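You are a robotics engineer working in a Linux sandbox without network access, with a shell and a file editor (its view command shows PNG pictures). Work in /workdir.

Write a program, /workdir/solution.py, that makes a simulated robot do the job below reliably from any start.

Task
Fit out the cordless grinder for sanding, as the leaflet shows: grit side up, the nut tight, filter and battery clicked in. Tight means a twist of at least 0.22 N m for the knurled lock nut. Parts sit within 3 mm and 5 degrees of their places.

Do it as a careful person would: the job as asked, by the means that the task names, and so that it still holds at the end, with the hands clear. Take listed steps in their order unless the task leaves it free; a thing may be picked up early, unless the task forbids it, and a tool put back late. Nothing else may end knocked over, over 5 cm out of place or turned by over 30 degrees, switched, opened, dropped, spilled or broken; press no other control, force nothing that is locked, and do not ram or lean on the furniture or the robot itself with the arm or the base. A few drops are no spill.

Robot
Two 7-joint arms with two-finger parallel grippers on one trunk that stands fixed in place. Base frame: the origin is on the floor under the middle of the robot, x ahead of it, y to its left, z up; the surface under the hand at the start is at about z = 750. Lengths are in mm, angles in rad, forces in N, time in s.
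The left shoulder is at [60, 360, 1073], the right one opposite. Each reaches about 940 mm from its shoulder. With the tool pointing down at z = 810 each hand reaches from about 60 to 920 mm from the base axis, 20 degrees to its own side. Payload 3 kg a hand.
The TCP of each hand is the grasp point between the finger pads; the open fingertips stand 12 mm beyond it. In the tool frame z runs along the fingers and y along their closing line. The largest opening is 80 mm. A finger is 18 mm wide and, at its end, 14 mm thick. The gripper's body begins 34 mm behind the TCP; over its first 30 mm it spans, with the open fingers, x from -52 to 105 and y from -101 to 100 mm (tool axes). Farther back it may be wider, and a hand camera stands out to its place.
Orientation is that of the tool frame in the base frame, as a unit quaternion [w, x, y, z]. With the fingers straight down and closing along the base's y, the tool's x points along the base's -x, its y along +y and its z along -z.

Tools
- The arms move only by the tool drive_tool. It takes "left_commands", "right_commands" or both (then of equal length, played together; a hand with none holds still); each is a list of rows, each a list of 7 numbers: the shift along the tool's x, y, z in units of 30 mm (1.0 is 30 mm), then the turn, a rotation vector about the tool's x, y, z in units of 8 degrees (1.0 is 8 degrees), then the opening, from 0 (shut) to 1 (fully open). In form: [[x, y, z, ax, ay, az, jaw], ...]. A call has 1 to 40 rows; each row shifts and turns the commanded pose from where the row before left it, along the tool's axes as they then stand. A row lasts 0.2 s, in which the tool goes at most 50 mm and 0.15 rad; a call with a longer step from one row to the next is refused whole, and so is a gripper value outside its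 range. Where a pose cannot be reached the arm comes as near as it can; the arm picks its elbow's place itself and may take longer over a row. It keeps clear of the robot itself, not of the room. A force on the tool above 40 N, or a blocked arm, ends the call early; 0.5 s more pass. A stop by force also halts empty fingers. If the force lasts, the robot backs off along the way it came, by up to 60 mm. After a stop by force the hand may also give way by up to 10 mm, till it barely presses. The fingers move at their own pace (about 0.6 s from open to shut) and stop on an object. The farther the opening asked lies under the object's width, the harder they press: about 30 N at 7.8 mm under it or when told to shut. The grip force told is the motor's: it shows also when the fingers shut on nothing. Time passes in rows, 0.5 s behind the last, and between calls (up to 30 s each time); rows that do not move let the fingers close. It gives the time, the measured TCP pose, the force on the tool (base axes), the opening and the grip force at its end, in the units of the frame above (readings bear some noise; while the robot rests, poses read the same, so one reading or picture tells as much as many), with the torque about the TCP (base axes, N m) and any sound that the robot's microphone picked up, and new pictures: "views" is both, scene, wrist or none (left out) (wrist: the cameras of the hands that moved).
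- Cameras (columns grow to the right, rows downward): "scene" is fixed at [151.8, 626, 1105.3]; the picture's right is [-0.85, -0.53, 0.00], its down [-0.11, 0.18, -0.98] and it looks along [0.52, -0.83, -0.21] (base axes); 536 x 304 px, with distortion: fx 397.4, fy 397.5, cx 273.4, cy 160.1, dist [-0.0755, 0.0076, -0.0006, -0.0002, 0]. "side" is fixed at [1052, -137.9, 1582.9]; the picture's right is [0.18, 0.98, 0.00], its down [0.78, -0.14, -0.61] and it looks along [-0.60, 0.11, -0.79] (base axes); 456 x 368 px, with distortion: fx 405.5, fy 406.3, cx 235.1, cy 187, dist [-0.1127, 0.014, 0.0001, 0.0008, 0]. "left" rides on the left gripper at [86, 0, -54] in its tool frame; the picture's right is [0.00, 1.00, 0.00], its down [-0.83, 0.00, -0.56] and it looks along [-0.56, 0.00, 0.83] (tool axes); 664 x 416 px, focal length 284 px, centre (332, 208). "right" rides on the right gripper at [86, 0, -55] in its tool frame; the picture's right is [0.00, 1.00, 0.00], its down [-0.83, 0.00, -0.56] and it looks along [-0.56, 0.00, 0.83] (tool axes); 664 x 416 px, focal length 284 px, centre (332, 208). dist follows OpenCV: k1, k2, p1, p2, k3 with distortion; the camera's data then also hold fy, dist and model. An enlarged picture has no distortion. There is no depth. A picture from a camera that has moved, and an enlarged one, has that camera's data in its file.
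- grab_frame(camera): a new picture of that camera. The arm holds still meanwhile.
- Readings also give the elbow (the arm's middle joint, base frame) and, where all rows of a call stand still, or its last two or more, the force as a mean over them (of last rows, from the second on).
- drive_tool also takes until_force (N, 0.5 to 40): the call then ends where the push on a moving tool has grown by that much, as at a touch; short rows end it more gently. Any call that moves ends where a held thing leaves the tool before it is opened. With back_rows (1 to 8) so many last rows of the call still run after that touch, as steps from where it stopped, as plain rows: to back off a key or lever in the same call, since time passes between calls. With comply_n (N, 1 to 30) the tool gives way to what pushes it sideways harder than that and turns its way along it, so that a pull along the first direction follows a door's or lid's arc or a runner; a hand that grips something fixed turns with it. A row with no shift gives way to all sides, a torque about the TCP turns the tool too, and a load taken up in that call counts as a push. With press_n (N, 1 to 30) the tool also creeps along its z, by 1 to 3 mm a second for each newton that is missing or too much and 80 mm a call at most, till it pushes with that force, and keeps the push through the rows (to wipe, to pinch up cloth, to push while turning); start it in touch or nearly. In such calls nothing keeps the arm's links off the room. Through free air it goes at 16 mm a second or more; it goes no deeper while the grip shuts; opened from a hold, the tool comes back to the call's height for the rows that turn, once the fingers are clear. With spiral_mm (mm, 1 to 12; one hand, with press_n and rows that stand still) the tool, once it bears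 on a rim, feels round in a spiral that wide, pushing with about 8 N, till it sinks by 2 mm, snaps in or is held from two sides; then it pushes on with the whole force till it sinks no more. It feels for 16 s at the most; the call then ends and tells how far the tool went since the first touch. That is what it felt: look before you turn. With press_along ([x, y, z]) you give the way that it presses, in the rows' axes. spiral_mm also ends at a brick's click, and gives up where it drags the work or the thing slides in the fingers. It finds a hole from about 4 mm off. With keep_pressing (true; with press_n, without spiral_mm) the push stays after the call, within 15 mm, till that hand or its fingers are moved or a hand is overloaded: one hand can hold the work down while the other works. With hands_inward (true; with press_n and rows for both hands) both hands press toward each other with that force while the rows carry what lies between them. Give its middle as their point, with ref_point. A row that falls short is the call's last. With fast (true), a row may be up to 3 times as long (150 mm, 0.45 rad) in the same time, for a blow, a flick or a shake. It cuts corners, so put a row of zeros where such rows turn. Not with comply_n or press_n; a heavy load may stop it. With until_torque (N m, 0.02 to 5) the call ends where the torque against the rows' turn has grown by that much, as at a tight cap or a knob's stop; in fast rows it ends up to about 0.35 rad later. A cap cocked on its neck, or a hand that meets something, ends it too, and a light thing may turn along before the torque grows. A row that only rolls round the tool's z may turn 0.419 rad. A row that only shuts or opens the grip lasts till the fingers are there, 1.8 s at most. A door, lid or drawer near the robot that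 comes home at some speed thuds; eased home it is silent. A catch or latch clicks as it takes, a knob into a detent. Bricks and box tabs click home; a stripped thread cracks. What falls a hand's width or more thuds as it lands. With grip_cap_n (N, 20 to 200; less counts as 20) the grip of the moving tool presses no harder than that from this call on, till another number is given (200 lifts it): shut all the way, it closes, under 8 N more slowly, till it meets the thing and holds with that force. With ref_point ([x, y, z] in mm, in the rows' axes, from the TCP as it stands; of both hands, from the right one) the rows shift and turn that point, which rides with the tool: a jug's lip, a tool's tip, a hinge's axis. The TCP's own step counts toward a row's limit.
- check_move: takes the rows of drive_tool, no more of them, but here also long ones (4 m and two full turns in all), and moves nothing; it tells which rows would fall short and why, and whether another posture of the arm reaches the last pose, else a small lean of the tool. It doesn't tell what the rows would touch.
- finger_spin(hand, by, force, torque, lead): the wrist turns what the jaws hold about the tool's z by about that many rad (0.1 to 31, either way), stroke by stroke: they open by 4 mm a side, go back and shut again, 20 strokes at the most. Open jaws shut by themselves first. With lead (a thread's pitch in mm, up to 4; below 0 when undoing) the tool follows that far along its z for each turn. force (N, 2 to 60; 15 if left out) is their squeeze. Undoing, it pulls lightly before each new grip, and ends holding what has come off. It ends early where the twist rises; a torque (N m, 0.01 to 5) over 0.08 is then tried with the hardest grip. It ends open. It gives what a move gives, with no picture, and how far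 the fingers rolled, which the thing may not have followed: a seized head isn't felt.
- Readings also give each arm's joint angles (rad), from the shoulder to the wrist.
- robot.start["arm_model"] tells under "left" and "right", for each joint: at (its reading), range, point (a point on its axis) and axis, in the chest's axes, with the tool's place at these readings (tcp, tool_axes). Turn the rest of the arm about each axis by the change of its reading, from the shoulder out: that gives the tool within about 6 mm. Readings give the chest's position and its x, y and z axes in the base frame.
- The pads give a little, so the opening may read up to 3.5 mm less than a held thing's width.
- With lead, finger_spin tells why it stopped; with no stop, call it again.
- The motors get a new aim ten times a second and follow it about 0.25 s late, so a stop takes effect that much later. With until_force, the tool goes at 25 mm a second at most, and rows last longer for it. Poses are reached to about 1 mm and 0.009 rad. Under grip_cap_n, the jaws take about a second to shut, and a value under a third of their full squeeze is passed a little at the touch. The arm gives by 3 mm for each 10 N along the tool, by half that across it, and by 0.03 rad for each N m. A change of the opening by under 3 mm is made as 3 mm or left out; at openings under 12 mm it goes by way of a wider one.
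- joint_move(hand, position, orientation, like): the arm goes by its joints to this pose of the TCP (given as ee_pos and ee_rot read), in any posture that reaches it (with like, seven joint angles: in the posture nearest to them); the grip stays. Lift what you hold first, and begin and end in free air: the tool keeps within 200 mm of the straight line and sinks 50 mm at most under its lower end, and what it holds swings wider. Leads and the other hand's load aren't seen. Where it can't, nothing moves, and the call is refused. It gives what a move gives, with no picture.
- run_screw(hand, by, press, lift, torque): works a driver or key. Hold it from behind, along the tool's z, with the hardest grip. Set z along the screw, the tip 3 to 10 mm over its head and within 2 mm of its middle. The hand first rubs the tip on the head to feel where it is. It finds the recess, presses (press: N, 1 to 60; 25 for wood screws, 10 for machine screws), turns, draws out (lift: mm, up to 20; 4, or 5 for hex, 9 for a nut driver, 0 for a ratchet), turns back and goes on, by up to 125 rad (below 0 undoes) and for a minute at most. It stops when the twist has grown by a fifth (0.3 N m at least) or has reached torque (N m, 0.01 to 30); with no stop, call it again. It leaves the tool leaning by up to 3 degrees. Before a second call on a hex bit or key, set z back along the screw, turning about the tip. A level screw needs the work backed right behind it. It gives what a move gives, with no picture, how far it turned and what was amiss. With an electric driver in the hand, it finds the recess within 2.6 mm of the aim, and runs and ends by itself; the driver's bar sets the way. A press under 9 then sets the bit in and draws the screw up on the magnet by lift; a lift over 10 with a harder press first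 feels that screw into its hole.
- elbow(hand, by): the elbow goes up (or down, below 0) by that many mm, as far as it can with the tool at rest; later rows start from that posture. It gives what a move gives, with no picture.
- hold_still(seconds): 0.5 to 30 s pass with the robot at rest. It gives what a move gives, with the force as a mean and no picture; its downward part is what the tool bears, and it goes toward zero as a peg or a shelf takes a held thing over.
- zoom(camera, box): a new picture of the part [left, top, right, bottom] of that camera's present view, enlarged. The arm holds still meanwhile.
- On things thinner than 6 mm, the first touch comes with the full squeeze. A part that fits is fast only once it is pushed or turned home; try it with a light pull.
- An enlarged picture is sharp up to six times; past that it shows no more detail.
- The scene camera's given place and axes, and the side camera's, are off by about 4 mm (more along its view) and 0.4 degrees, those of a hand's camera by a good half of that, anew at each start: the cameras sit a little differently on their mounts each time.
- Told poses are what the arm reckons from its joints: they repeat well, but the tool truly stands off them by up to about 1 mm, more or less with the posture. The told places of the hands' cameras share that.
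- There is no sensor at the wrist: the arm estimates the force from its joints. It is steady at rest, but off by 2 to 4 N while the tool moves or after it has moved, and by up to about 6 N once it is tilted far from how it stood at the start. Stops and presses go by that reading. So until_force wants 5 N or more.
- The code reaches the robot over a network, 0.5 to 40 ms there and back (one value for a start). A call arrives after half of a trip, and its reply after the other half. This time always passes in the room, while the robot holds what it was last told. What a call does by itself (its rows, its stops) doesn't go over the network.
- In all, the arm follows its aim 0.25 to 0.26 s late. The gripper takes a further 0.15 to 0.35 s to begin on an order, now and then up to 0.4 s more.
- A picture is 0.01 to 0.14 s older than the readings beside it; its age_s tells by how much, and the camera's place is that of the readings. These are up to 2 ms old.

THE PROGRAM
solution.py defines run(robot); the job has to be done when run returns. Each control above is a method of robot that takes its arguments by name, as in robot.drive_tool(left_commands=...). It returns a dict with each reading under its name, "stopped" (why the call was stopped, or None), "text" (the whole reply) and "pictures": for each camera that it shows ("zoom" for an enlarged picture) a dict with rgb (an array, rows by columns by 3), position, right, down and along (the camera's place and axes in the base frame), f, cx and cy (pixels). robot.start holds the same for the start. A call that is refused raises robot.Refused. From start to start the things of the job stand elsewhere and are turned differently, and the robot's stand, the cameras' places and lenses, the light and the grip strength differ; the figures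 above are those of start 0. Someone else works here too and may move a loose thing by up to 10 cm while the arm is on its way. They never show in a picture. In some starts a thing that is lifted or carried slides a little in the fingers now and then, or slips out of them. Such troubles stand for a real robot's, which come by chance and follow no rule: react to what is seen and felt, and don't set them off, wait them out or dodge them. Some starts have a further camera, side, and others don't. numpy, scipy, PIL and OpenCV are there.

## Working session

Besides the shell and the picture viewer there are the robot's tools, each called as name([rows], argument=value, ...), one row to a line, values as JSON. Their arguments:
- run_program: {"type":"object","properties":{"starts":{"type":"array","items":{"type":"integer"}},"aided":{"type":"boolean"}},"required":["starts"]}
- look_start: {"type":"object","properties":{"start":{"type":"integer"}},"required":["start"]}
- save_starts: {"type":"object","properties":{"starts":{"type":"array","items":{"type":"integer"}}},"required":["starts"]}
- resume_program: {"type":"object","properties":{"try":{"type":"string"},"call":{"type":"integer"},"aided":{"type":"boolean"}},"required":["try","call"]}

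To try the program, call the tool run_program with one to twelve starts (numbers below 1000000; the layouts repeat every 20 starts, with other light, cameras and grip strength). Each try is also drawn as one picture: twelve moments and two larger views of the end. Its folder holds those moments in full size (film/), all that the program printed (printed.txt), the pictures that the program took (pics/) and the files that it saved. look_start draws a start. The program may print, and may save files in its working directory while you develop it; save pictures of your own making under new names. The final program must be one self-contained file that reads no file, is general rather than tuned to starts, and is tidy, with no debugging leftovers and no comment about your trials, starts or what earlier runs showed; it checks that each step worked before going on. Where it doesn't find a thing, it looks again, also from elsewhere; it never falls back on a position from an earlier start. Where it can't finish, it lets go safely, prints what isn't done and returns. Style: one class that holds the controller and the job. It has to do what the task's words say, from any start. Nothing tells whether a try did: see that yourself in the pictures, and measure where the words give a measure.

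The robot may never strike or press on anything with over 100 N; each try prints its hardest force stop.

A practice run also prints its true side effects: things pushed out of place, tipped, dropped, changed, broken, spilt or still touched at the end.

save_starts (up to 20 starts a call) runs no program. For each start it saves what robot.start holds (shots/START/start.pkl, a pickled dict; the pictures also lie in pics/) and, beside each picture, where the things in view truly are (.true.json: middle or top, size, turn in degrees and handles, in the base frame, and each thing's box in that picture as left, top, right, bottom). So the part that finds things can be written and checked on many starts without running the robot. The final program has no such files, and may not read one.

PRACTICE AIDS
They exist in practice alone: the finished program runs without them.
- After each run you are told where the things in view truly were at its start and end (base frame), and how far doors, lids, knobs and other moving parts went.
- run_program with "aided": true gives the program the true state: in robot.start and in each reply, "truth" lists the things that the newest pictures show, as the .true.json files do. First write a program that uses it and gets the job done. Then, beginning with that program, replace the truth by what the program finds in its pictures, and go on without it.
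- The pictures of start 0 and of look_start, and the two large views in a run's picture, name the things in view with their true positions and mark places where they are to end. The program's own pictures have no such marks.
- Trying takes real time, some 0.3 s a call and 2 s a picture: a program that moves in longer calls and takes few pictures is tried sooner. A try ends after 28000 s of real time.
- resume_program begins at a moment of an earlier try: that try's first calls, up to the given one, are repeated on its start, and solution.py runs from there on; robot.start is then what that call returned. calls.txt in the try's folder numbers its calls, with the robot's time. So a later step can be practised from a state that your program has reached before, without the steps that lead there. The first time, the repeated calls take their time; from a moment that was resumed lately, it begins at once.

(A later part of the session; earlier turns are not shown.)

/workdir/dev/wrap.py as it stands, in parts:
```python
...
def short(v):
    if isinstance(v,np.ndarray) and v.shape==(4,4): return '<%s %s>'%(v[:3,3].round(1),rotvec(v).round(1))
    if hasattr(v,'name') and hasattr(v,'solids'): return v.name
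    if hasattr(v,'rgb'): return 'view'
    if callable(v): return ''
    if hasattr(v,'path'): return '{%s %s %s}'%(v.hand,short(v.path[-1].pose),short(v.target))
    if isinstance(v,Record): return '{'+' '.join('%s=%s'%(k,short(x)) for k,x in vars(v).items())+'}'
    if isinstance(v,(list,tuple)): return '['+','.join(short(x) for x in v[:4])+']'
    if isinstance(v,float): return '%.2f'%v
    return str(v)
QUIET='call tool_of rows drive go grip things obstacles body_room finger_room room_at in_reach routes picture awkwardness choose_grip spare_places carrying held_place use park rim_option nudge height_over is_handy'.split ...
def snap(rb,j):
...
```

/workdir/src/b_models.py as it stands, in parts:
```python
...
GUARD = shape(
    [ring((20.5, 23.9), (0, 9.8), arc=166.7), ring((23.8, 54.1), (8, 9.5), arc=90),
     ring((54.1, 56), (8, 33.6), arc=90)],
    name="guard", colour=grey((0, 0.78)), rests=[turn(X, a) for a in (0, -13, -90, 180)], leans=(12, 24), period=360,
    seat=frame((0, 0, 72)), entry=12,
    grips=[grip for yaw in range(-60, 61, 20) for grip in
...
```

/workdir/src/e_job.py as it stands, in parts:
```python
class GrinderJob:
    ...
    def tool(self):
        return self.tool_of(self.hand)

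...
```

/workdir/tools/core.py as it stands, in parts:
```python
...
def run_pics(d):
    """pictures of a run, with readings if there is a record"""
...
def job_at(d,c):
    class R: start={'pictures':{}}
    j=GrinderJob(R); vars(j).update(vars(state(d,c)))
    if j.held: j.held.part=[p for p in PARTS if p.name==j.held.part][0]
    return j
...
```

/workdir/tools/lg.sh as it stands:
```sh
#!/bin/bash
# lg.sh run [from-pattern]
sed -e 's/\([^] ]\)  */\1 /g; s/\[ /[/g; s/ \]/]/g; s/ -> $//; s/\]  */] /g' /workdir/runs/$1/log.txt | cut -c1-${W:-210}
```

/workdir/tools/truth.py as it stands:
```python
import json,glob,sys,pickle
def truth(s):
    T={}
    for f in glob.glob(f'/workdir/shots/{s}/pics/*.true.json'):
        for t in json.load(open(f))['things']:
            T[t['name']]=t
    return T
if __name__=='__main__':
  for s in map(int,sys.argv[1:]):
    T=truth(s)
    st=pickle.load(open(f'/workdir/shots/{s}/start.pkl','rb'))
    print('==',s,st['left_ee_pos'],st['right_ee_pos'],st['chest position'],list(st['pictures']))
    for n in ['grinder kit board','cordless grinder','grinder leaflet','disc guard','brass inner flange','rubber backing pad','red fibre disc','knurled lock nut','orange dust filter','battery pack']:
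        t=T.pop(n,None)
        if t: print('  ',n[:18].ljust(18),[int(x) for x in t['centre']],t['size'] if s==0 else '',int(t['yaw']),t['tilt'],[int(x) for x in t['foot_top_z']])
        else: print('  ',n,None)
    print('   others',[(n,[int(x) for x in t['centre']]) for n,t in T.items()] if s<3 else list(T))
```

run_program(starts=[1,4,5,7,9,10,11,12,13,14,17,19], aided=true)

```text
start 1: the program ran to its end; ended at 275 s after 113 calls; force stops 0; side effects: none; picture: runs/033_start1/film.png
truly, at the start (base frame, mm): disc guard middle [688.0, 264.0, 770.0], turned 152.0 degrees; brass inner flange middle [449.0, -310.0, 754.0], turned 130.0 degrees; rubber backing pad middle [715.0, 0.0, 803.0], turned -90.0 degrees; red fibre disc middle [715.0, -135.0, 805.0], turned -90.0 degrees; knurled lock nut middle [692.0, -223.0, 774.0], turned 76.0 degrees; orange dust filter middle [710.0, -285.0, 793.0], turned -90.0 degrees; battery pack middle [572.0, 237.0, 787.0], turned 90.0 degrees; glue spreader middle [575.0, 555.0, 1021.0], turned -65.0 degrees; cordless grinder middle [604.0, -71.0, 833.0], turned -90.0 degrees; used sanding disc middle [535.0, 405.0, 851.0], turned -90.0 degrees; grinder pad middle [535.0, 405.0, 844.0], turned to 0.0 degrees (shut 0.0, open 360.0); grinder kit board middle [720.0, -85.0, 785.0], turned -90.0 degrees; cut-off glue bottle middle [575.0, 555.0, 885.0], turned -90.0 degrees; angle grinder middle [656.0, 405.0, 786.0], turned 180.0 degrees; flat file middle [605.0, 325.0, 752.0], turned 3.0 degrees; grinder switch middle [633.0, 439.0, 780.0], slid to 0.0 (shut 0.0, open 11.0)
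truly, at the end (base frame, mm): disc guard middle [605.0, -161.0, 857.0], turned -90.0 degrees; brass inner flange middle [606.0, -180.0, 856.0], turned 123.0 degrees; rubber backing pad middle [715.0, 0.0, 803.0], turned -90.0 degrees; red fibre disc middle [715.0, -135.0, 805.0], turned -90.0 degrees; knurled lock nut middle [692.0, -223.0, 774.0], turned 76.0 degrees; orange dust filter middle [710.0, -285.0, 793.0], turned -90.0 degrees; battery pack middle [572.0, 237.0, 787.0], turned 90.0 degrees; cordless grinder middle [604.0, -70.0, 833.0], turned -90.0 degrees; grinder kit board middle [720.0, -85.0, 785.0], turned -90.0 degrees; glue spreader middle [575.0, 555.0, 1021.0], turned -65.0 degrees; grinder leaflet middle [866.0, -85.0, 901.0], turned -90.0 degrees; laminate chip middle [720.0, -400.0, 751.0], turned 50.0 degrees; laminate chip middle [390.0, -365.0, 751.0], turned -30.0 degrees; used sanding disc middle [535.0, 405.0, 851.0], turned -90.0 degrees; grinder pad middle [535.0, 405.0, 844.0], turned to 0.0 degrees (shut 0.0, open 360.0); cut-off glue bottle middle [575.0, 555.0, 885.0], turned -90.0 degrees
truly, parts that move: grinder pad turns from 0 (shut) to 360 (open) degrees: 0 at the start, 0 to 0 on the way, 0 at the end; grinder switch slides from 0 (shut) to 11 (open) mm: 0 at the start, 0 to 0 on the way, 0 at the end; spindle lock button slides from 0 (shut) to 4 (open) mm: -0 at the start, -0 to -0 on the way, -0 at the end
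                      ^^^^^^
AttributeError: 'types.SimpleNamespace' object has no attribute 'hand'

start 4: the program ran to its end; ended at 180 s after 107 calls; force stops 0; side effects: none; picture: runs/033_start4/film.png
truly, at the start (base frame, mm): disc guard middle [710.0, 147.0, 785.0], turned -90.0 degrees; brass inner flange middle [539.0, -24.0, 772.0], turned 80.0 degrees; rubber backing pad middle [715.0, 0.0, 803.0], turned -90.0 degrees; red fibre disc middle [715.0, -135.0, 805.0], turned -90.0 degrees; knurled lock nut middle [676.0, -211.0, 774.0], turned 2.0 degrees; orange dust filter middle [710.0, -285.0, 793.0], turned -90.0 degrees; battery pack middle [595.0, 251.0, 774.0], turned 80.0 degrees; used sanding disc middle [535.0, 405.0, 851.0], turned -90.0 degrees; grinder pad middle [535.0, 405.0, 844.0], turned to 0.0 degrees (shut 0.0, open 360.0); flat file middle [605.0, 325.0, 752.0], turned 3.0 degrees; cordless grinder middle [604.0, -71.0, 833.0], turned -90.0 degrees; angle grinder middle [656.0, 405.0, 786.0], turned 180.0 degrees; glue spreader middle [575.0, 555.0, 1021.0], turned -65.0 degrees; cut-off glue bottle middle [575.0, 555.0, 885.0], turned -90.0 degrees; grinder kit board middle [720.0, -85.0, 785.0], turned -90.0 degrees; grinder leaflet middle [866.0, -85.0, 901.0], turned -90.0 degrees
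truly, at the end (base frame, mm): disc guard middle [605.0, -161.0, 857.0], turned -90.0 degrees; brass inner flange middle [606.0, -180.0, 856.0], turned 49.0 degrees; rubber backing pad middle [715.0, 0.0, 803.0], turned -90.0 degrees; red fibre disc middle [715.0, -135.0, 805.0], turned -90.0 degrees; knurled lock nut middle [676.0, -211.0, 774.0], turned 2.0 degrees; orange dust filter middle [710.0, -285.0, 793.0], turned -90.0 degrees; battery pack middle [595.0, 251.0, 774.0], turned 80.0 degrees; cordless grinder middle [604.0, -70.0, 833.0], turned -90.0 degrees; grinder kit board middle [720.0, -85.0, 785.0], turned -90.0 degrees; glue spreader middle [575.0, 555.0, 1021.0], turned -65.0 degrees; grinder leaflet middle [866.0, -85.0, 901.0], turned -90.0 degrees; laminate chip middle [720.0, -400.0, 751.0], turned 50.0 degrees; used sanding disc middle [535.0, 405.0, 851.0], turned -90.0 degrees; grinder pad middle [535.0, 405.0, 844.0], turned to 0.0 degrees (shut 0.0, open 360.0); cut-off glue bottle middle [575.0, 555.0, 885.0], turned -90.0 degrees; angle grinder middle [656.0, 405.0, 786.0], turned 180.0 degrees
truly, parts that move: grinder pad turns from 0 (shut) to 360 (open) degrees: 0 at the start, 0 to 0 on the way, 0 at the end
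                      ^^^^^^
AttributeError: 'types.SimpleNamespace' object has no attribute 'hand'

start 5: the program ran to its end; ended at 175 s after 94 calls; force stops 0; side effects: none; picture: runs/033_start5/film.png
truly, at the start (base frame, mm): disc guard middle [686.0, 362.0, 768.0], turned 64.0 degrees; brass inner flange middle [499.0, -138.0, 754.0], turned 157.0 degrees; rubber backing pad middle [765.0, 100.0, 803.0], turned -90.0 degrees; red fibre disc middle [765.0, -35.0, 805.0], turned -90.0 degrees; knurled lock nut middle [682.0, -175.0, 774.0], turned -51.0 degrees; orange dust filter middle [760.0, -185.0, 793.0], turned -90.0 degrees; battery pack middle [615.0, 247.0, 806.0], turned -90.0 degrees; used sanding disc middle [585.0, 505.0, 851.0], turned -90.0 degrees; grinder pad middle [585.0, 505.0, 844.0], turned to 0.0 degrees (shut 0.0, open 360.0); glue spreader middle [625.0, 655.0, 1021.0], turned -65.0 degrees; cordless grinder middle [654.0, 29.0, 833.0], turned -90.0 degrees; flat file middle [655.0, 425.0, 752.0], turned 3.0 degrees; angle grinder middle [706.0, 505.0, 786.0], turned 180.0 degrees; cut-off glue bottle middle [625.0, 655.0, 885.0], turned -90.0 degrees; grinder switch middle [683.0, 539.0, 780.0], slid to 0.0 (shut 0.0, open 11.0); grinder kit board middle [770.0, 15.0, 785.0], turned -90.0 degrees
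truly, at the end (base frame, mm): disc guard middle [654.0, -62.0, 857.0], turned -86.0 degrees; brass inner flange middle [656.0, -79.0, 856.0], turned 165.0 degrees; rubber backing pad middle [765.0, 100.0, 803.0], turned -90.0 degrees; red fibre disc middle [765.0, -35.0, 805.0], turned -90.0 degrees; knurled lock nut middle [682.0, -175.0, 774.0], turned -51.0 degrees; orange dust filter middle [760.0, -185.0, 793.0], turned -90.0 degrees; battery pack middle [615.0, 247.0, 806.0], turned -90.0 degrees; cordless grinder middle [654.0, 30.0, 833.0], turned -90.0 degrees; grinder kit board middle [770.0, 15.0, 785.0], turned -90.0 degrees; grinder leaflet middle [916.0, 15.0, 901.0], turned -90.0 degrees; laminate chip middle [770.0, -300.0, 751.0], turned 50.0 degrees; used sanding disc middle [585.0, 505.0, 851.0], turned -90.0 degrees; glue spreader middle [625.0, 655.0, 1021.0], turned -65.0 degrees; grinder pad middle [585.0, 505.0, 844.0], turned to 0.0 degrees (shut 0.0, open 360.0); cut-off glue bottle middle [625.0, 655.0, 885.0], turned -90.0 degrees
truly, parts that move: grinder pad turns from 0 (shut) to 360 (open) degrees: 0 at the start, 0 to 0 on the way, 0 at the end; grinder switch slides from 0 (shut) to 11 (open) mm: 0 at the start, 0 to 0 on the way, 0 at the end
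                      ^^^^^^
AttributeError: 'types.SimpleNamespace' object has no attribute 'hand'

start 7: the program ran to its end; ended at 177 s after 97 calls; force stops 0; side effects: none; picture: runs/033_start7/film.png
truly, at the start (base frame, mm): disc guard middle [710.0, 147.0, 785.0], turned -90.0 degrees; brass inner flange middle [443.0, -348.0, 754.0], turned 110.0 degrees; rubber backing pad middle [715.0, 0.0, 803.0], turned -90.0 degrees; red fibre disc middle [715.0, -135.0, 805.0], turned -90.0 degrees; knurled lock nut middle [718.0, -228.0, 774.0], turned -110.0 degrees; orange dust filter middle [710.0, -285.0, 792.0], turned -90.0 degrees; battery pack middle [594.0, 197.0, 792.0], turned 107.0 degrees; cordless grinder middle [604.0, -71.0, 833.0], turned -90.0 degrees; used sanding disc middle [535.0, 405.0, 851.0], turned -90.0 degrees; grinder pad middle [535.0, 405.0, 844.0], turned to 0.0 degrees (shut 0.0, open 360.0); grinder leaflet middle [866.0, -85.0, 901.0], turned -90.0 degrees; grinder kit board middle [720.0, -85.0, 785.0], turned -90.0 degrees; laminate chip middle [720.0, -400.0, 751.0], turned 50.0 degrees; glue spreader middle [575.0, 555.0, 1021.0], turned -65.0 degrees; flat file middle [605.0, 325.0, 752.0], turned 3.0 degrees; angle grinder middle [656.0, 405.0, 786.0], turned 180.0 degrees
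truly, at the end (base frame, mm): disc guard middle [605.0, -161.0, 857.0], turned -90.0 degrees; brass inner flange middle [605.0, -179.0, 856.0], turned 113.0 degrees; rubber backing pad middle [715.0, 0.0, 803.0], turned -90.0 degrees; red fibre disc middle [715.0, -135.0, 805.0], turned -90.0 degrees; knurled lock nut middle [718.0, -228.0, 774.0], turned -110.0 degrees; orange dust filter middle [710.0, -285.0, 793.0], turned -90.0 degrees; battery pack middle [594.0, 197.0, 792.0], turned 108.0 degrees; cordless grinder middle [604.0, -70.0, 833.0], turned -90.0 degrees; grinder kit board middle [720.0, -85.0, 785.0], turned -90.0 degrees; glue spreader middle [575.0, 555.0, 1021.0], turned -65.0 degrees; grinder leaflet middle [866.0, -85.0, 901.0], turned -90.0 degrees; laminate chip middle [720.0, -400.0, 751.0], turned 50.0 degrees; laminate chip middle [390.0, -365.0, 751.0], turned -30.0 degrees; used sanding disc middle [535.0, 405.0, 851.0], turned -90.0 degrees; cut-off glue bottle middle [575.0, 555.0, 885.0], turned -90.0 degrees; angle grinder middle [656.0, 405.0, 786.0], turned 180.0 degrees
truly, parts that move: grinder pad turns from 0 (shut) to 360 (open) degrees: 0 at the start, 0 to 0 on the way, 0 at the end
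                      ^^^^^^
AttributeError: 'types.SimpleNamespace' object has no attribute 'hand'

start 9: the program ran to its end; ended at 134 s after 83 calls; force stops 0; side effects: none; picture: runs/033_start9/film.png
truly, at the start (base frame, mm): disc guard middle [663.0, 296.0, 785.0], turned -180.0 degrees; brass inner flange middle [443.0, -10.0, 754.0], turned 172.0 degrees; rubber backing pad middle [715.0, 100.0, 803.0], turned -90.0 degrees; red fibre disc middle [715.0, -35.0, 805.0], turned -90.0 degrees; knurled lock nut middle [636.0, -158.0, 774.0], turned 147.0 degrees; orange dust filter middle [710.0, -185.0, 792.0], turned -90.0 degrees; battery pack middle [565.0, 269.0, 792.0], turned -141.0 degrees; used sanding disc middle [535.0, 505.0, 851.0], turned -90.0 degrees; grinder pad middle [535.0, 505.0, 844.0], turned to 0.0 degrees (shut 0.0, open 360.0); cordless grinder middle [604.0, 29.0, 833.0], turned -90.0 degrees; glue spreader middle [575.0, 655.0, 1021.0], turned -65.0 degrees; laminate chip middle [390.0, -265.0, 751.0], turned -30.0 degrees; flat file middle [605.0, 425.0, 752.0], turned 3.0 degrees; angle grinder middle [656.0, 505.0, 786.0], turned 180.0 degrees
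truly, at the end (base frame, mm): disc guard middle [605.0, -61.0, 857.0], turned -90.0 degrees; brass inner flange middle [605.0, -79.0, 856.0], turned 167.0 degrees; rubber backing pad middle [715.0, 100.0, 803.0], turned -90.0 degrees; red fibre disc middle [715.0, -35.0, 805.0], turned -90.0 degrees; knurled lock nut middle [636.0, -158.0, 774.0], turned 147.0 degrees; orange dust filter middle [710.0, -185.0, 793.0], turned -90.0 degrees; battery pack middle [565.0, 269.0, 792.0], turned -141.0 degrees; cordless grinder middle [604.0, 30.0, 833.0], turned -90.0 degrees; grinder kit board middle [720.0, 15.0, 785.0], turned -90.0 degrees; grinder leaflet middle [866.0, 15.0, 901.0], turned -90.0 degrees; laminate chip middle [720.0, -300.0, 751.0], turned 50.0 degrees; laminate chip middle [390.0, -265.0, 751.0], turned -30.0 degrees; used sanding disc middle [535.0, 505.0, 851.0], turned -90.0 degrees; grinder pad middle [535.0, 505.0, 844.0], turned to 0.0 degrees (shut 0.0, open 360.0); cut-off glue bottle middle [575.0, 655.0, 885.0], turned -90.0 degrees
truly, parts that move: grinder pad turns from 0 (shut) to 360 (open) degrees: 0 at the start, 0 to 0 on the way, 0 at the end
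                      ^^^^^^
AttributeError: 'types.SimpleNamespace' object has no attribute 'hand'

start 10: the program ran to its end; ended at 178 s after 90 calls; force stops 0; side effects: none; picture: runs/033_start10/film.png
truly, at the start (base frame, mm): disc guard middle [760.0, 197.0, 785.0], turned -90.0 degrees; brass inner flange middle [507.0, -97.0, 754.0], turned 177.0 degrees; rubber backing pad middle [765.0, 50.0, 803.0], turned -90.0 degrees; red fibre disc middle [765.0, -85.0, 805.0], turned -90.0 degrees; knurled lock nut middle [620.0, -227.0, 774.0], turned -78.0 degrees; orange dust filter middle [760.0, -235.0, 793.0], turned -90.0 degrees; battery pack middle [634.0, 281.0, 788.0], turned 90.0 degrees; cordless grinder middle [654.0, -21.0, 833.0], turned -90.0 degrees; used sanding disc middle [585.0, 455.0, 851.0], turned -90.0 degrees; grinder pad middle [585.0, 455.0, 844.0], turned to 0.0 degrees (shut 0.0, open 360.0); laminate chip middle [440.0, -315.0, 751.0], turned -30.0 degrees; flat file middle [655.0, 375.0, 752.0], turned 3.0 degrees; glue spreader middle [625.0, 605.0, 1021.0], turned -65.0 degrees; angle grinder middle [706.0, 455.0, 786.0], turned -180.0 degrees; grinder kit board middle [770.0, -35.0, 785.0], turned -90.0 degrees
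truly, at the end (base frame, mm): disc guard middle [655.0, -111.0, 857.0], turned -90.0 degrees; brass inner flange middle [656.0, -130.0, 856.0], turned 177.0 degrees; rubber backing pad middle [765.0, 50.0, 803.0], turned -90.0 degrees; red fibre disc middle [765.0, -85.0, 805.0], turned -90.0 degrees; knurled lock nut middle [620.0, -227.0, 774.0], turned -78.0 degrees; orange dust filter middle [760.0, -235.0, 793.0], turned -90.0 degrees; battery pack middle [634.0, 281.0, 788.0], turned 90.0 degrees; cordless grinder middle [654.0, -20.0, 833.0], turned -90.0 degrees; grinder kit board middle [770.0, -35.0, 785.0], turned -90.0 degrees; grinder leaflet middle [916.0, -35.0, 901.0], turned -90.0 degrees; laminate chip middle [770.0, -350.0, 751.0], turned 50.0 degrees; laminate chip middle [440.0, -315.0, 751.0], turned -30.0 degrees; glue spreader middle [625.0, 605.0, 1021.0], turned -65.0 degrees; used sanding disc middle [585.0, 455.0, 851.0], turned -90.0 degrees; grinder pad middle [585.0, 455.0, 844.0], turned to 0.0 degrees (shut 0.0, open 360.0); cut-off glue bottle middle [625.0, 605.0, 885.0], turned -90.0 degrees
truly, parts that move: grinder pad turns from 0 (shut) to 360 (open) degrees: 0 at the start, 0 to 0 on the way, 0 at the end
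                      ^^^^^^
AttributeError: 'types.SimpleNamespace' object has no attribute 'hand'

start 11: the program ran to its end; ended at 190 s after 96 calls; force stops 0; side effects: none; picture: runs/033_start11/film.png
truly, at the start (base frame, mm): disc guard middle [710.0, 197.0, 785.0], turned -90.0 degrees; brass inner flange middle [552.0, -294.0, 772.0], turned 109.0 degrees; rubber backing pad middle [715.0, 50.0, 803.0], turned -90.0 degrees; red fibre disc middle [715.0, -85.0, 805.0], turned -90.0 degrees; knurled lock nut middle [610.0, -250.0, 774.0], turned -90.0 degrees; orange dust filter middle [710.0, -235.0, 793.0], turned -90.0 degrees; battery pack middle [692.0, 294.0, 785.0], turned 90.0 degrees; used sanding disc middle [535.0, 455.0, 851.0], turned -90.0 degrees; cordless grinder middle [604.0, -21.0, 833.0], turned -90.0 degrees; grinder pad middle [535.0, 455.0, 844.0], turned to 0.0 degrees (shut 0.0, open 360.0); glue spreader middle [575.0, 605.0, 1021.0], turned -65.0 degrees; grinder kit board middle [720.0, -35.0, 785.0], turned -90.0 degrees; grinder leaflet middle [866.0, -35.0, 901.0], turned -90.0 degrees; flat file middle [605.0, 375.0, 752.0], turned 3.0 degrees; angle grinder middle [656.0, 455.0, 786.0], turned 180.0 degrees; cut-off glue bottle middle [575.0, 605.0, 885.0], turned -90.0 degrees
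truly, at the end (base frame, mm): disc guard middle [605.0, -111.0, 857.0], turned -89.0 degrees; brass inner flange middle [606.0, -129.0, 856.0], turned 111.0 degrees; rubber backing pad middle [715.0, 50.0, 803.0], turned -90.0 degrees; red fibre disc middle [715.0, -85.0, 805.0], turned -90.0 degrees; knurled lock nut middle [610.0, -250.0, 774.0], turned -90.0 degrees; orange dust filter middle [710.0, -235.0, 793.0], turned -90.0 degrees; battery pack middle [692.0, 294.0, 785.0], turned 90.0 degrees; cordless grinder middle [604.0, -20.0, 833.0], turned -90.0 degrees; grinder kit board middle [720.0, -35.0, 785.0], turned -90.0 degrees; grinder leaflet middle [866.0, -35.0, 901.0], turned -90.0 degrees; laminate chip middle [720.0, -350.0, 751.0], turned 50.0 degrees; glue spreader middle [575.0, 605.0, 1021.0], turned -65.0 degrees; laminate chip middle [390.0, -315.0, 751.0], turned -30.0 degrees; used sanding disc middle [535.0, 455.0, 851.0], turned -90.0 degrees; grinder pad middle [535.0, 455.0, 844.0], turned to 0.0 degrees (shut 0.0, open 360.0); cut-off glue bottle middle [575.0, 605.0, 885.0], turned -90.0 degrees
truly, parts that move: grinder pad turns from 0 (shut) to 360 (open) degrees: 0 at the start, 0 to 0 on the way, 0 at the end
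                      ^^^^^^
AttributeError: 'types.SimpleNamespace' object has no attribute 'hand'

start 12: the program ran to its end; ended at 199 s after 101 calls; force stops 0; side effects: none; picture: runs/033_start12/film.png
truly, at the start (base frame, mm): disc guard middle [580.0, 239.0, 774.0], turned 93.0 degrees; brass inner flange middle [491.0, -279.0, 772.0], turned -45.0 degrees; rubber backing pad middle [715.0, 0.0, 803.0], turned -90.0 degrees; red fibre disc middle [715.0, -135.0, 805.0], turned -90.0 degrees; knurled lock nut middle [640.0, -252.0, 774.0], turned -164.0 degrees; orange dust filter middle [710.0, -285.0, 793.0], turned -90.0 degrees; battery pack middle [565.0, 147.0, 806.0], turned -90.0 degrees; cordless grinder middle [604.0, -71.0, 833.0], turned -90.0 degrees; used sanding disc middle [535.0, 405.0, 851.0], turned -90.0 degrees; grinder pad middle [535.0, 405.0, 844.0], turned to 0.0 degrees (shut 0.0, open 360.0); flat file middle [605.0, 325.0, 752.0], turned 3.0 degrees; angle grinder middle [656.0, 405.0, 786.0], turned -180.0 degrees; glue spreader middle [575.0, 555.0, 1021.0], turned -65.0 degrees; grinder kit board middle [720.0, -85.0, 785.0], turned -90.0 degrees; cut-off glue bottle middle [575.0, 555.0, 885.0], turned -90.0 degrees; laminate chip middle [720.0, -400.0, 751.0], turned 50.0 degrees
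truly, at the end (base frame, mm): disc guard middle [606.0, -161.0, 857.0], turned -90.0 degrees; brass inner flange middle [606.0, -179.0, 856.0], turned -53.0 degrees; rubber backing pad middle [715.0, 0.0, 803.0], turned -90.0 degrees; red fibre disc middle [715.0, -135.0, 805.0], turned -90.0 degrees; knurled lock nut middle [640.0, -252.0, 774.0], turned -164.0 degrees; orange dust filter middle [710.0, -285.0, 793.0], turned -90.0 degrees; battery pack middle [565.0, 147.0, 806.0], turned -90.0 degrees; cordless grinder middle [604.0, -70.0, 833.0], turned -90.0 degrees; grinder kit board middle [720.0, -85.0, 785.0], turned -90.0 degrees; glue spreader middle [575.0, 555.0, 1021.0], turned -65.0 degrees; grinder leaflet middle [866.0, -85.0, 901.0], turned -90.0 degrees; laminate chip middle [720.0, -400.0, 751.0], turned 50.0 degrees; used sanding disc middle [535.0, 405.0, 851.0], turned -90.0 degrees; grinder pad middle [535.0, 405.0, 844.0], turned to 0.0 degrees (shut 0.0, open 360.0); cut-off glue bottle middle [575.0, 555.0, 885.0], turned -90.0 degrees; angle grinder middle [656.0, 405.0, 786.0], turned -180.0 degrees
truly, parts that move: grinder pad turns from 0 (shut) to 360 (open) degrees: 0 at the start, 0 to 0 on the way, 0 at the end; spindle lock button slides from 0 (shut) to 4 (open) mm: -0 at the start, -0 to -0 on the way, -0 at the end
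Fitting the guard: the guard is no longer where it was.
                      ^^^^^^
AttributeError: 'types.SimpleNamespace' object has no attribute 'hand'

start 13: the program ran to its end; ended at 166 s after 93 calls; force stops 0; side effects: none; picture: runs/033_start13/film.png
truly, at the start (base frame, mm): disc guard middle [710.0, 247.0, 785.0], turned -90.0 degrees; brass inner flange middle [438.0, -175.0, 754.0], turned 7.0 degrees; rubber backing pad middle [715.0, 100.0, 803.0], turned -90.0 degrees; red fibre disc middle [715.0, -35.0, 805.0], turned -90.0 degrees; knurled lock nut middle [620.0, -162.0, 774.0], turned -69.0 degrees; orange dust filter middle [710.0, -185.0, 792.0], turned -90.0 degrees; battery pack middle [565.0, 247.0, 806.0], turned -90.0 degrees; used sanding disc middle [535.0, 505.0, 851.0], turned -90.0 degrees; grinder pad middle [535.0, 505.0, 844.0], turned to 0.0 degrees (shut 0.0, open 360.0); cordless grinder middle [604.0, 29.0, 833.0], turned -90.0 degrees; angle grinder middle [656.0, 505.0, 786.0], turned 180.0 degrees; flat file middle [605.0, 425.0, 752.0], turned 3.0 degrees; grinder switch middle [633.0, 539.0, 780.0], slid to 0.0 (shut 0.0, open 11.0); cut-off glue bottle middle [575.0, 655.0, 885.0], turned -90.0 degrees; laminate chip middle [720.0, -300.0, 751.0], turned 50.0 degrees; grinder kit board middle [720.0, 15.0, 785.0], turned -90.0 degrees
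truly, at the end (base frame, mm): disc guard middle [605.0, -61.0, 857.0], turned -90.0 degrees; brass inner flange middle [606.0, -80.0, 856.0], turned 7.0 degrees; rubber backing pad middle [715.0, 100.0, 803.0], turned -90.0 degrees; red fibre disc middle [715.0, -35.0, 805.0], turned -90.0 degrees; knurled lock nut middle [620.0, -162.0, 774.0], turned -69.0 degrees; orange dust filter middle [710.0, -185.0, 793.0], turned -90.0 degrees; battery pack middle [565.0, 247.0, 806.0], turned -90.0 degrees; cordless grinder middle [604.0, 30.0, 833.0], turned -90.0 degrees; grinder kit board middle [720.0, 15.0, 785.0], turned -90.0 degrees; grinder leaflet middle [866.0, 15.0, 901.0], turned -90.0 degrees; laminate chip middle [720.0, -300.0, 751.0], turned 50.0 degrees; laminate chip middle [390.0, -265.0, 751.0], turned -30.0 degrees
truly, parts that move: grinder pad turns from 0 (shut) to 360 (open) degrees: 0 at the start, 0 to 0 on the way, 0 at the end; grinder switch slides from 0 (shut) to 11 (open) mm: 0 at the start, 0 to 0 on the way, 0 at the end
                      ^^^^^^
AttributeError: 'types.SimpleNamespace' object has no attribute 'hand'

start 14: the program ran to its end; ended at 248 s after 218 calls; force stops 0; side effects: none; picture: runs/033_start14/film.png
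truly, at the start (base frame, mm): disc guard middle [672.0, 233.0, 785.0], turned 148.0 degrees; brass inner flange middle [489.0, -238.0, 772.0], turned 59.0 degrees; rubber backing pad middle [715.0, 50.0, 803.0], turned -90.0 degrees; red fibre disc middle [715.0, -85.0, 805.0], turned -90.0 degrees; knurled lock nut middle [633.0, -200.0, 774.0], turned 155.0 degrees; orange dust filter middle [710.0, -235.0, 792.0], turned -90.0 degrees; battery pack middle [565.0, 197.0, 806.0], turned -90.0 degrees; glue spreader middle [575.0, 605.0, 1021.0], turned -65.0 degrees; used sanding disc middle [535.0, 455.0, 851.0], turned -90.0 degrees; grinder pad middle [535.0, 455.0, 844.0], turned to 0.0 degrees (shut 0.0, open 360.0); cordless grinder middle [604.0, -21.0, 833.0], turned -90.0 degrees; cut-off glue bottle middle [575.0, 605.0, 885.0], turned -90.0 degrees; angle grinder middle [656.0, 455.0, 786.0], turned 180.0 degrees; flat file middle [605.0, 375.0, 752.0], turned 3.0 degrees; grinder switch middle [633.0, 489.0, 780.0], slid to 0.0 (shut 0.0, open 11.0); grinder kit board middle [720.0, -35.0, 785.0], turned -90.0 degrees
truly, at the end (base frame, mm): disc guard middle [605.0, -111.0, 857.0], turned -90.0 degrees; brass inner flange middle [606.0, -129.0, 856.0], turned 59.0 degrees; rubber backing pad middle [715.0, 50.0, 803.0], turned -90.0 degrees; red fibre disc middle [715.0, -85.0, 805.0], turned -90.0 degrees; knurled lock nut middle [633.0, -200.0, 774.0], turned 155.0 degrees; orange dust filter middle [710.0, -235.0, 793.0], turned -90.0 degrees; battery pack middle [565.0, 197.0, 806.0], turned -90.0 degrees; cordless grinder middle [604.0, -20.0, 832.0], turned -90.0 degrees; grinder kit board middle [720.0, -35.0, 785.0], turned -90.0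 degrees; grinder leaflet middle [866.0, -35.0, 901.0], turned -90.0 degrees; laminate chip middle [720.0, -350.0, 751.0], turned 50.0 degrees; glue spreader middle [575.0, 605.0, 1021.0], turned -65.0 degrees; used sanding disc middle [535.0, 455.0, 851.0], turned -90.0 degrees; grinder pad middle [535.0, 455.0, 844.0], turned to 0.0 degrees (shut 0.0, open 360.0); cut-off glue bottle middle [575.0, 605.0, 885.0], turned -90.0 degrees; laminate chip middle [475.0, 535.0, 751.0], turned -65.0 degrees
truly, parts that move: grinder pad turns from 0 (shut) to 360 (open) degrees: 0 at the start, 0 to 0 on the way, 0 at the end; grinder switch slides from 0 (shut) to 11 (open) mm: 0 at the start, 0 to 0 on the way, 0 at the end
Fitting the guard: the guard does not go onto its seat.
                      ^^^^^^
AttributeError: 'types.SimpleNamespace' object has no attribute 'hand'

start 17: the program ran to its end; ended at 207 s after 110 calls; force stops 0; side effects: none; picture: runs/033_start17/film.png
truly, at the start (base frame, mm): disc guard middle [710.0, 147.0, 785.0], turned -90.0 degrees; brass inner flange middle [437.0, -192.0, 754.0], turned 162.0 degrees; rubber backing pad middle [715.0, 0.0, 803.0], turned -90.0 degrees; red fibre disc middle [715.0, -135.0, 805.0], turned -90.0 degrees; knurled lock nut middle [628.0, -280.0, 774.0], turned 169.0 degrees; orange dust filter middle [710.0, -285.0, 793.0], turned -90.0 degrees; battery pack middle [618.0, 250.0, 782.0], turned 82.0 degrees; cordless grinder middle [604.0, -71.0, 833.0], turned -90.0 degrees; grinder kit board middle [720.0, -85.0, 785.0], turned -90.0 degrees; used sanding disc middle [535.0, 405.0, 851.0], turned -90.0 degrees; grinder pad middle [535.0, 405.0, 844.0], turned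 to 0.0 degrees (shut 0.0, open 360.0); grinder leaflet middle [866.0, -85.0, 901.0], turned -90.0 degrees; glue spreader middle [575.0, 555.0, 1021.0], turned -65.0 degrees; flat file middle [605.0, 325.0, 752.0], turned 3.0 degrees; angle grinder middle [656.0, 405.0, 786.0], turned 180.0 degrees; laminate chip middle [720.0, -400.0, 751.0], turned 50.0 degrees
truly, at the end (base frame, mm): disc guard middle [605.0, -161.0, 857.0], turned -90.0 degrees; brass inner flange middle [606.0, -179.0, 856.0], turned 160.0 degrees; rubber backing pad middle [715.0, 0.0, 803.0], turned -90.0 degrees; red fibre disc middle [715.0, -135.0, 805.0], turned -90.0 degrees; knurled lock nut middle [628.0, -280.0, 774.0], turned 169.0 degrees; orange dust filter middle [710.0, -285.0, 793.0], turned -90.0 degrees; battery pack middle [618.0, 250.0, 782.0], turned 82.0 degrees; cordless grinder middle [604.0, -70.0, 833.0], turned -90.0 degrees; grinder kit board middle [720.0, -85.0, 785.0], turned -90.0 degrees; glue spreader middle [575.0, 555.0, 1021.0], turned -65.0 degrees; grinder leaflet middle [866.0, -85.0, 901.0], turned -90.0 degrees; laminate chip middle [720.0, -400.0, 751.0], turned 50.0 degrees; used sanding disc middle [535.0, 405.0, 851.0], turned -90.0 degrees; grinder pad middle [535.0, 405.0, 844.0], turned to 0.0 degrees (shut 0.0, open 360.0); cut-off glue bottle middle [575.0, 555.0, 885.0], turned -90.0 degrees; angle grinder middle [656.0, 405.0, 786.0], turned 180.0 degrees
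truly, parts that move: grinder pad turns from 0 (shut) to 360 (open) degrees: 0 at the start, 0 to 0 on the way, 0 at the end
                      ^^^^^^
AttributeError: 'types.SimpleNamespace' object has no attribute 'hand'

start 19: the program ran to its end; ended at 176 s after 89 calls; force stops 0; side effects: none; picture: runs/033_start19/film.png
truly, at the start (base frame, mm): disc guard middle [710.0, 247.0, 785.0], turned -90.0 degrees; brass inner flange middle [504.0, -223.0, 772.0], turned -132.0 degrees; rubber backing pad middle [715.0, 100.0, 803.0], turned -90.0 degrees; red fibre disc middle [715.0, -35.0, 805.0], turned -90.0 degrees; knurled lock nut middle [585.0, -166.0, 774.0], turned 29.0 degrees; orange dust filter middle [710.0, -185.0, 792.0], turned -90.0 degrees; battery pack middle [581.0, 284.0, 792.0], turned 10.0 degrees; used sanding disc middle [535.0, 505.0, 851.0], turned -90.0 degrees; grinder pad middle [535.0, 505.0, 844.0], turned to 0.0 degrees (shut 0.0, open 360.0); glue spreader middle [575.0, 655.0, 1021.0], turned -65.0 degrees; angle grinder middle [656.0, 505.0, 786.0], turned 180.0 degrees; flat file middle [605.0, 425.0, 752.0], turned 3.0 degrees; cut-off glue bottle middle [575.0, 655.0, 885.0], turned -90.0 degrees; cordless grinder middle [604.0, 29.0, 833.0], turned -90.0 degrees; laminate chip middle [475.0, 585.0, 751.0], turned -65.0 degrees; grinder leaflet middle [866.0, 15.0, 901.0], turned -90.0 degrees
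truly, at the end (base frame, mm): disc guard middle [605.0, -61.0, 857.0], turned -90.0 degrees; brass inner flange middle [605.0, -80.0, 856.0], turned -143.0 degrees; rubber backing pad middle [715.0, 100.0, 803.0], turned -90.0 degrees; red fibre disc middle [715.0, -35.0, 805.0], turned -90.0 degrees; knurled lock nut middle [585.0, -166.0, 774.0], turned 29.0 degrees; orange dust filter middle [710.0, -185.0, 793.0], turned -90.0 degrees; battery pack middle [581.0, 284.0, 792.0], turned 10.0 degrees; cordless grinder middle [604.0, 30.0, 833.0], turned -90.0 degrees; grinder kit board middle [720.0, 15.0, 785.0], turned -90.0 degrees; grinder leaflet middle [866.0, 15.0, 901.0], turned -90.0 degrees; laminate chip middle [720.0, -300.0, 751.0], turned 50.0 degrees; laminate chip middle [390.0, -265.0, 751.0], turned -30.0 degrees; glue spreader middle [575.0, 655.0, 1021.0], turned -65.0 degrees; used sanding disc middle [535.0, 505.0, 851.0], turned -90.0 degrees; grinder pad middle [535.0, 505.0, 844.0], turned to 0.0 degrees (shut 0.0, open 360.0); cut-off glue bottle middle [575.0, 655.0, 885.0], turned -90.0 degrees
truly, parts that move: grinder pad turns from 0 (shut) to 360 (open) degrees: 0 at the start, 0 to 0 on the way, 0 at the end
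                      ^^^^^^
AttributeError: 'types.SimpleNamespace' object has no attribute 'hand'
```

```bash
cd /workdir && sed -i "s/ rim_option / off_post off_rest /; s/if hasattr(v,'path'): return '{%s %s %s}'%(v.hand,short(v.path\[-1\].pose),short(v.target))/if hasattr(v,'roll'): return '{%s %s d%d w%.0f r%d %s}'%(v.hand,short(v.grip.pose),v.depth,v.grip.width,v.roll,short(v.target))/" dev/wrap.py && grep -n "roll'" dev/wrap.py | cut -c1-80; W=175 tools/lg.sh 033_start14 | sed -n '/fit_guard/,$p' | grep -v sight_kit | head -42;  W=150 tools/lg.sh 033_start14 | grep -n "search\|survey"
```

```text
45:    if hasattr(v,'roll'): return '{%s %s d%d w%.0f r%d %s}'%(v.hand,short(v.g
[32] fit_guard guard !! the guard does not go onto its seat
[32] fetch guard -> <[0. 0. 72.] [0. 0. 0.]> (25s)
[32] plan_fitting guard -> {hand=left grip={pose=<[-18.8 51.7 26.3] [-31.3 177.3 0.]> width=4 cost=0.50 fits=True} target=<[0. 0. 72.] [0. 0. 0.]>}
[32] take guard {hand=left grip={pose=<[-18.8 51.7 26.3] [-31.3 177.3 0.]> width=4 cost=0.50 fits=True} target=<[0. 0. 72.] [0. 0. 0.]>} -> (25s)
[32] approach guard {hand=left grip={pose=<[-18.8 51.7 26.3] [-31.3 177.3 0.]> width=4 cost=0.50 fits=True} target=<[0. 0. 72.] [0. 0. 0.]>} -> <[658. 242.1 767.9] [0.1 0.1 -1
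[32] travel <[400. -550. 1150.] [0. 180. 0.]> -> 2 calls j [-0.1 -0.6 -0.4 2.4 -0.2 1.3 -0.3] e [-49. -382. 1380.] (4s)
[34] travel <[713.4 230.6 838.8] [139.6 113.3 -0.2]> -> 2 calls j [0.1 0.7 0.1 1.7 -0.1 0.7 -1.5] e [315. 320. 1273.]
[37] sight guard <[53. 372.1 0.7] [-0.1 -0.2 -121.7]> -> <[52.1 371.9 0.1] [0.1 0.1 -121.4]> m0.93 n406
[38] straddle guard <[711.9 231. 794.2] [-139.5 -113.7 -0.1]> 18 -> (4s)
[39] * left [106.3 360.9 70.9] F [-1.6 -0.4 -0.4] o 18.0 
[40] * left {'until_force': 9} [106. 360.8 26.6] F [-1.2 -0.7 1.3] o 18.0 
[41] * left [106. 360.7 26.6] F [-0.8 -0.7 1.1] o 2.0 
[42] * left {'until_force': 15} [106.5 360.9 51.6] F [-1.3 0.4 -1.2] o 2.0 
[42] sight_held -> in hand <[-4.4 -54.5 25.9] [30.8 -177.1 0.3]> at <[52.2 367.1 25.8] [0.3 -0.2 -120.9]> m0.56
[43] lower guard <[0. 0. 72.] [0. 0. 0.]> 2 !! the guard does not go onto its seat
[43] travel <[582. -79.5 895.6] [-30.4 177.2 -0.4]> -> 4 calls j [0.8 0.6 -0.1 1.7 0.1 0.9 1.] e [239. 190. 1287.] (16s)
[47] sight_held -> in hand <[-4.7 -54.4 26.4] [31.9 -176.8 0.1]> at <[1.2 0.1 102.6] [-0.4 0. -0.6]> m0.87
[49] line_up <[0. 0. 72.] [0. 0. 0.]> 16 -> (6s)
[50] sight_held -> in hand <[-4. -54.7 26.2] [32.2 -176.8 0.2]> at <[-0.7 -0.3 88.2] [-0.1 0. -0.5]> m0.83
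[54] * left {'until_force': 7} [-23.1 49.6 105.1] F [-0.7 1.2 0.1] o 2.0 stopped in row 7 (left hand): TOUCH
[54] sight_held -> in hand <[-4.2 -54.4 26.2] [34.7 -176.4 0.3]> at <[-0.1 -0.2 79.5] [-0.4 -0.1 -2.]> m0.84
[56] line_up <[0. 0. 72.] [0. 0. 0.]> 16 -> (5s)
[57] sight_held -> in hand <[-4.3 -54.6 26.4] [34.9 -176.4 0.3]> at <[0.2 -0.4 87.6] [-0.3 -0.1 -0.]> m0.85
[61] * left {'until_force': 7} [-24.4 49.7 106.4] F [-0.8 1.2 1.2] o 2.0 stopped in row 7 (left hand): TOUCH
[61] sight_held -> in hand <[-4.3 -54.6 26.] [35.1 -176.4 -0.1]> at <[0.1 0.5 80.9] [-0.5 -0. -0.5]> m0.83
[63] line_up <[0. 0. 72.] [0. 0. 0.]> 16 -> (5s)
[64] sight_held -> in hand <[-4.2 -54.7 26.1] [35.8 -176.2 0.2]> at <[0.1 1. 87.6] [0.5 0.4 -0.5]> m0.84
[68] * left {'until_force': 7} [-25. 48.4 106.6] F [0.9 3. 0.8] o 2.0 stopped in row 6 (left hand): TOUCH
[68] sight_held -> in hand <[-4.1 -54.9 26.1] [36.9 -176. -0.]> at <[0.6 -0.7 81.2] [-0.6 -0.4 -0.5]> m0.86
[70] line_up <[0. 0. 72.] [0. 0. 0.]> 16 -> (10s)
[71] sight_held -> in hand <[-4.2 -54.6 26.3] [35.4 -176.4 0.3]> at <[0.4 -0.4 87.8] [0.5 0.1 0.9]> m0.87
[74] sight_held -> in hand <[-4.3 -54.5 26.3] [35.8 -176.1 0.3]> at <[-0.3 0.1 87.8] [-0.3 0.5 -0.3]> m0.85
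[78] * left {'until_force': 7} [-24.4 49.3 106.4] F [-1.3 0.6 1.1] o 2.0 stopped in row 7 (left hand): TOUCH
[78] sight_held -> in hand <[-4.5 -54.5 25.7] [36.9 -176.1 0.2]> at <[1.3 0.7 81.4] [-0.4 -0.6 -0.6]> m0.84
[80] line_up <[0. 0. 72.] [0. 0. 0.]> 16 -> (10s)
[81] sight_held -> in hand <[-4.4 -54.7 26.3] [36.2 -176.2 0.3]> at <[0.1 -0.5 86.8] [0.2 0.1 0.6]> m0.86
[84] sight_held -> in hand <[-4.2 -54.5 26.1] [37. -175.9 0.2]> at <[-0.3 0.1 87.8] [0.1 0.2 -0.3]> m0.84
[88] * left {'until_force': 7} [-26.3 48.3 107.1] F [-0.2 1.3 1.1] o 2.0 stopped in row 5 (left hand): TOUCH
[88] sight_held -> in hand <[-4.3 -54.5 26.] [37.7 -175.8 0.1]> at <[-0. 0.2 81.5] [-0.1 -0.4 -0.3]> m0.85
[90] line_up <[0. 0. 72.] [0. 0. 0.]> 16 -> (4s)
[91] sight_held -> in hand <[-4.5 -54.6 26.6] [37.1 -176.1 0.5]> at <[-0.4 -0.2 87.3] [0.2 -0.3 0.1]> m0.84
[95] * left {'until_force': 7} [-24.9 47.9 106.9] F [-1.4 1.2 -0.2] o 2.0 stopped in row 7 (left hand): TOUCH
7:[6] survey [guard,flange,lock nut,filter] -> (454s)
14:[12] search guard view None -> <[53. 372.1 0.7] [-0.1 -0.2 -121.7]> (85s)
15:[13] search battery view None -> <[-39.4 330.3 37.4] [-0.1 0.2 -0.2]> (77s)
16:[14] search filter view None -> None (34s)
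17:[14] search lock nut view None -> None (125s)
18:[23] search flange view None -> None (16s)
25:[29] search filter view None -> <[105.2 -105.3 0.4] [-0.1 -0.2 0.1]> (41s)
26:[30] search lock nut view None -> <[27.7 -70.1 6.3] [0. -0.2 -0.]> (32s)
27:[31] search flange view None -> <[-116.4 -108.3 4.4] [-0.3 0.2 -0.]> (20s)
125:[150] survey [guard] [-26.89 49.31 115.02] -> (11s)
```

```bash
cd /workdir && cat tools/show.py; cat tools/tr.py; python3 - <<'EOF'
exec(open('/workdir/tools/core.py').read())
for r in ('033_start14','033_start5','033_start9','033_start4','033_start1','033_start12'):
  d='runs/'+r; o=[]
  for q in run_pics(d):
    if q.zoom and 'disc guard' in q.truth:
        try: j=job_at(d,q.call)
        except KeyError: continue
        if j.held and j.held.part is GUARD:
            P=j.tool@j.held.pose; y=np.degrees(np.arctan2(-P[1,1],-P[0,1])); o.append('%d:%.1f'%(q.call,(y-q.truth['disc guard']['yaw']+180)%360-180))
  print(r,' '.join(o))
EOF
```

```text
# show.py run scale cols calls...
exec(open('/workdir/tools/core.py').read())
d='/workdir/runs/'+sys.argv[1]; P=run_pics(d); cs=[int(c) for c in sys.argv[4:]] or [q.call for q in P]
ims=[]
for q in P:
    if q.call in cs:
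        im=draw(pview(q),[],sc=float(sys.argv[2])); cv2.putText(im,str(q.call)+q.hand[0],(5,15),0,.5,(0,255,255)); ims.append(im)
mont(ims,int(sys.argv[3]))
# tr.py run name : truth of a thing along a run
exec(open('/workdir/tools/core.py').read())
for d in sys.argv[2:]:
    d='/workdir/runs/'+d; st,log=pickle.load(open(d+'/rec.pkl','rb')); base=min(pickle.load(open(d+'/states.pkl','rb'))); last=None
    for c,(n,k,r) in enumerate(log):
        if isinstance(r,str): continue
        for t in r.get('truth') or []:
            if sys.argv[1] in t['name']:
                s=(t['centre'],t.get('yaw'),t.get('tilt'))
                if s!=last: print(d[-11:],c+1+base,r.get('clock'),*s); last=s
033_start14 43:-5.2 48:-5.9 51:-5.6 55:-7.1 58:-7.1 62:-7.6 65:-7.6 69:-8.6 72:-7.2 75:-8.4 79:-8.7 82:-8.4 85:-8.4 89:-9.4 92:-9.0 96:-9.3 99:-9.1 103:-9.3 106:-9.2 110:-9.4 113:-9.0 117:-9.4 120:-10.1 124:-10.6 127:-10.2 131:-9.5 134:-10.5 138:-9.8 140:-10.0 145:-10.3 167:-0.0 172:0.2 175:-0.3 179:-0.3
033_start5 45:-4.2 50:-3.8 53:-4.1 57:-3.4
033_start9 37:-0.7 42:0.2 45:-0.3 49:-0.4
033_start4 42:-0.3 47:0.3 50:-0.2 54:-0.2
033_start1 63:-0.0 68:-0.4 71:-0.1 74:-0.1 78:0.1
033_start12 56:0.3 61:-0.3 64:-0.4 68:0.2
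```

```bash
cd /workdir && python3 tools/show.py 033_start14 0.95 2 38 43 48 51
```

```text
(no output)
```

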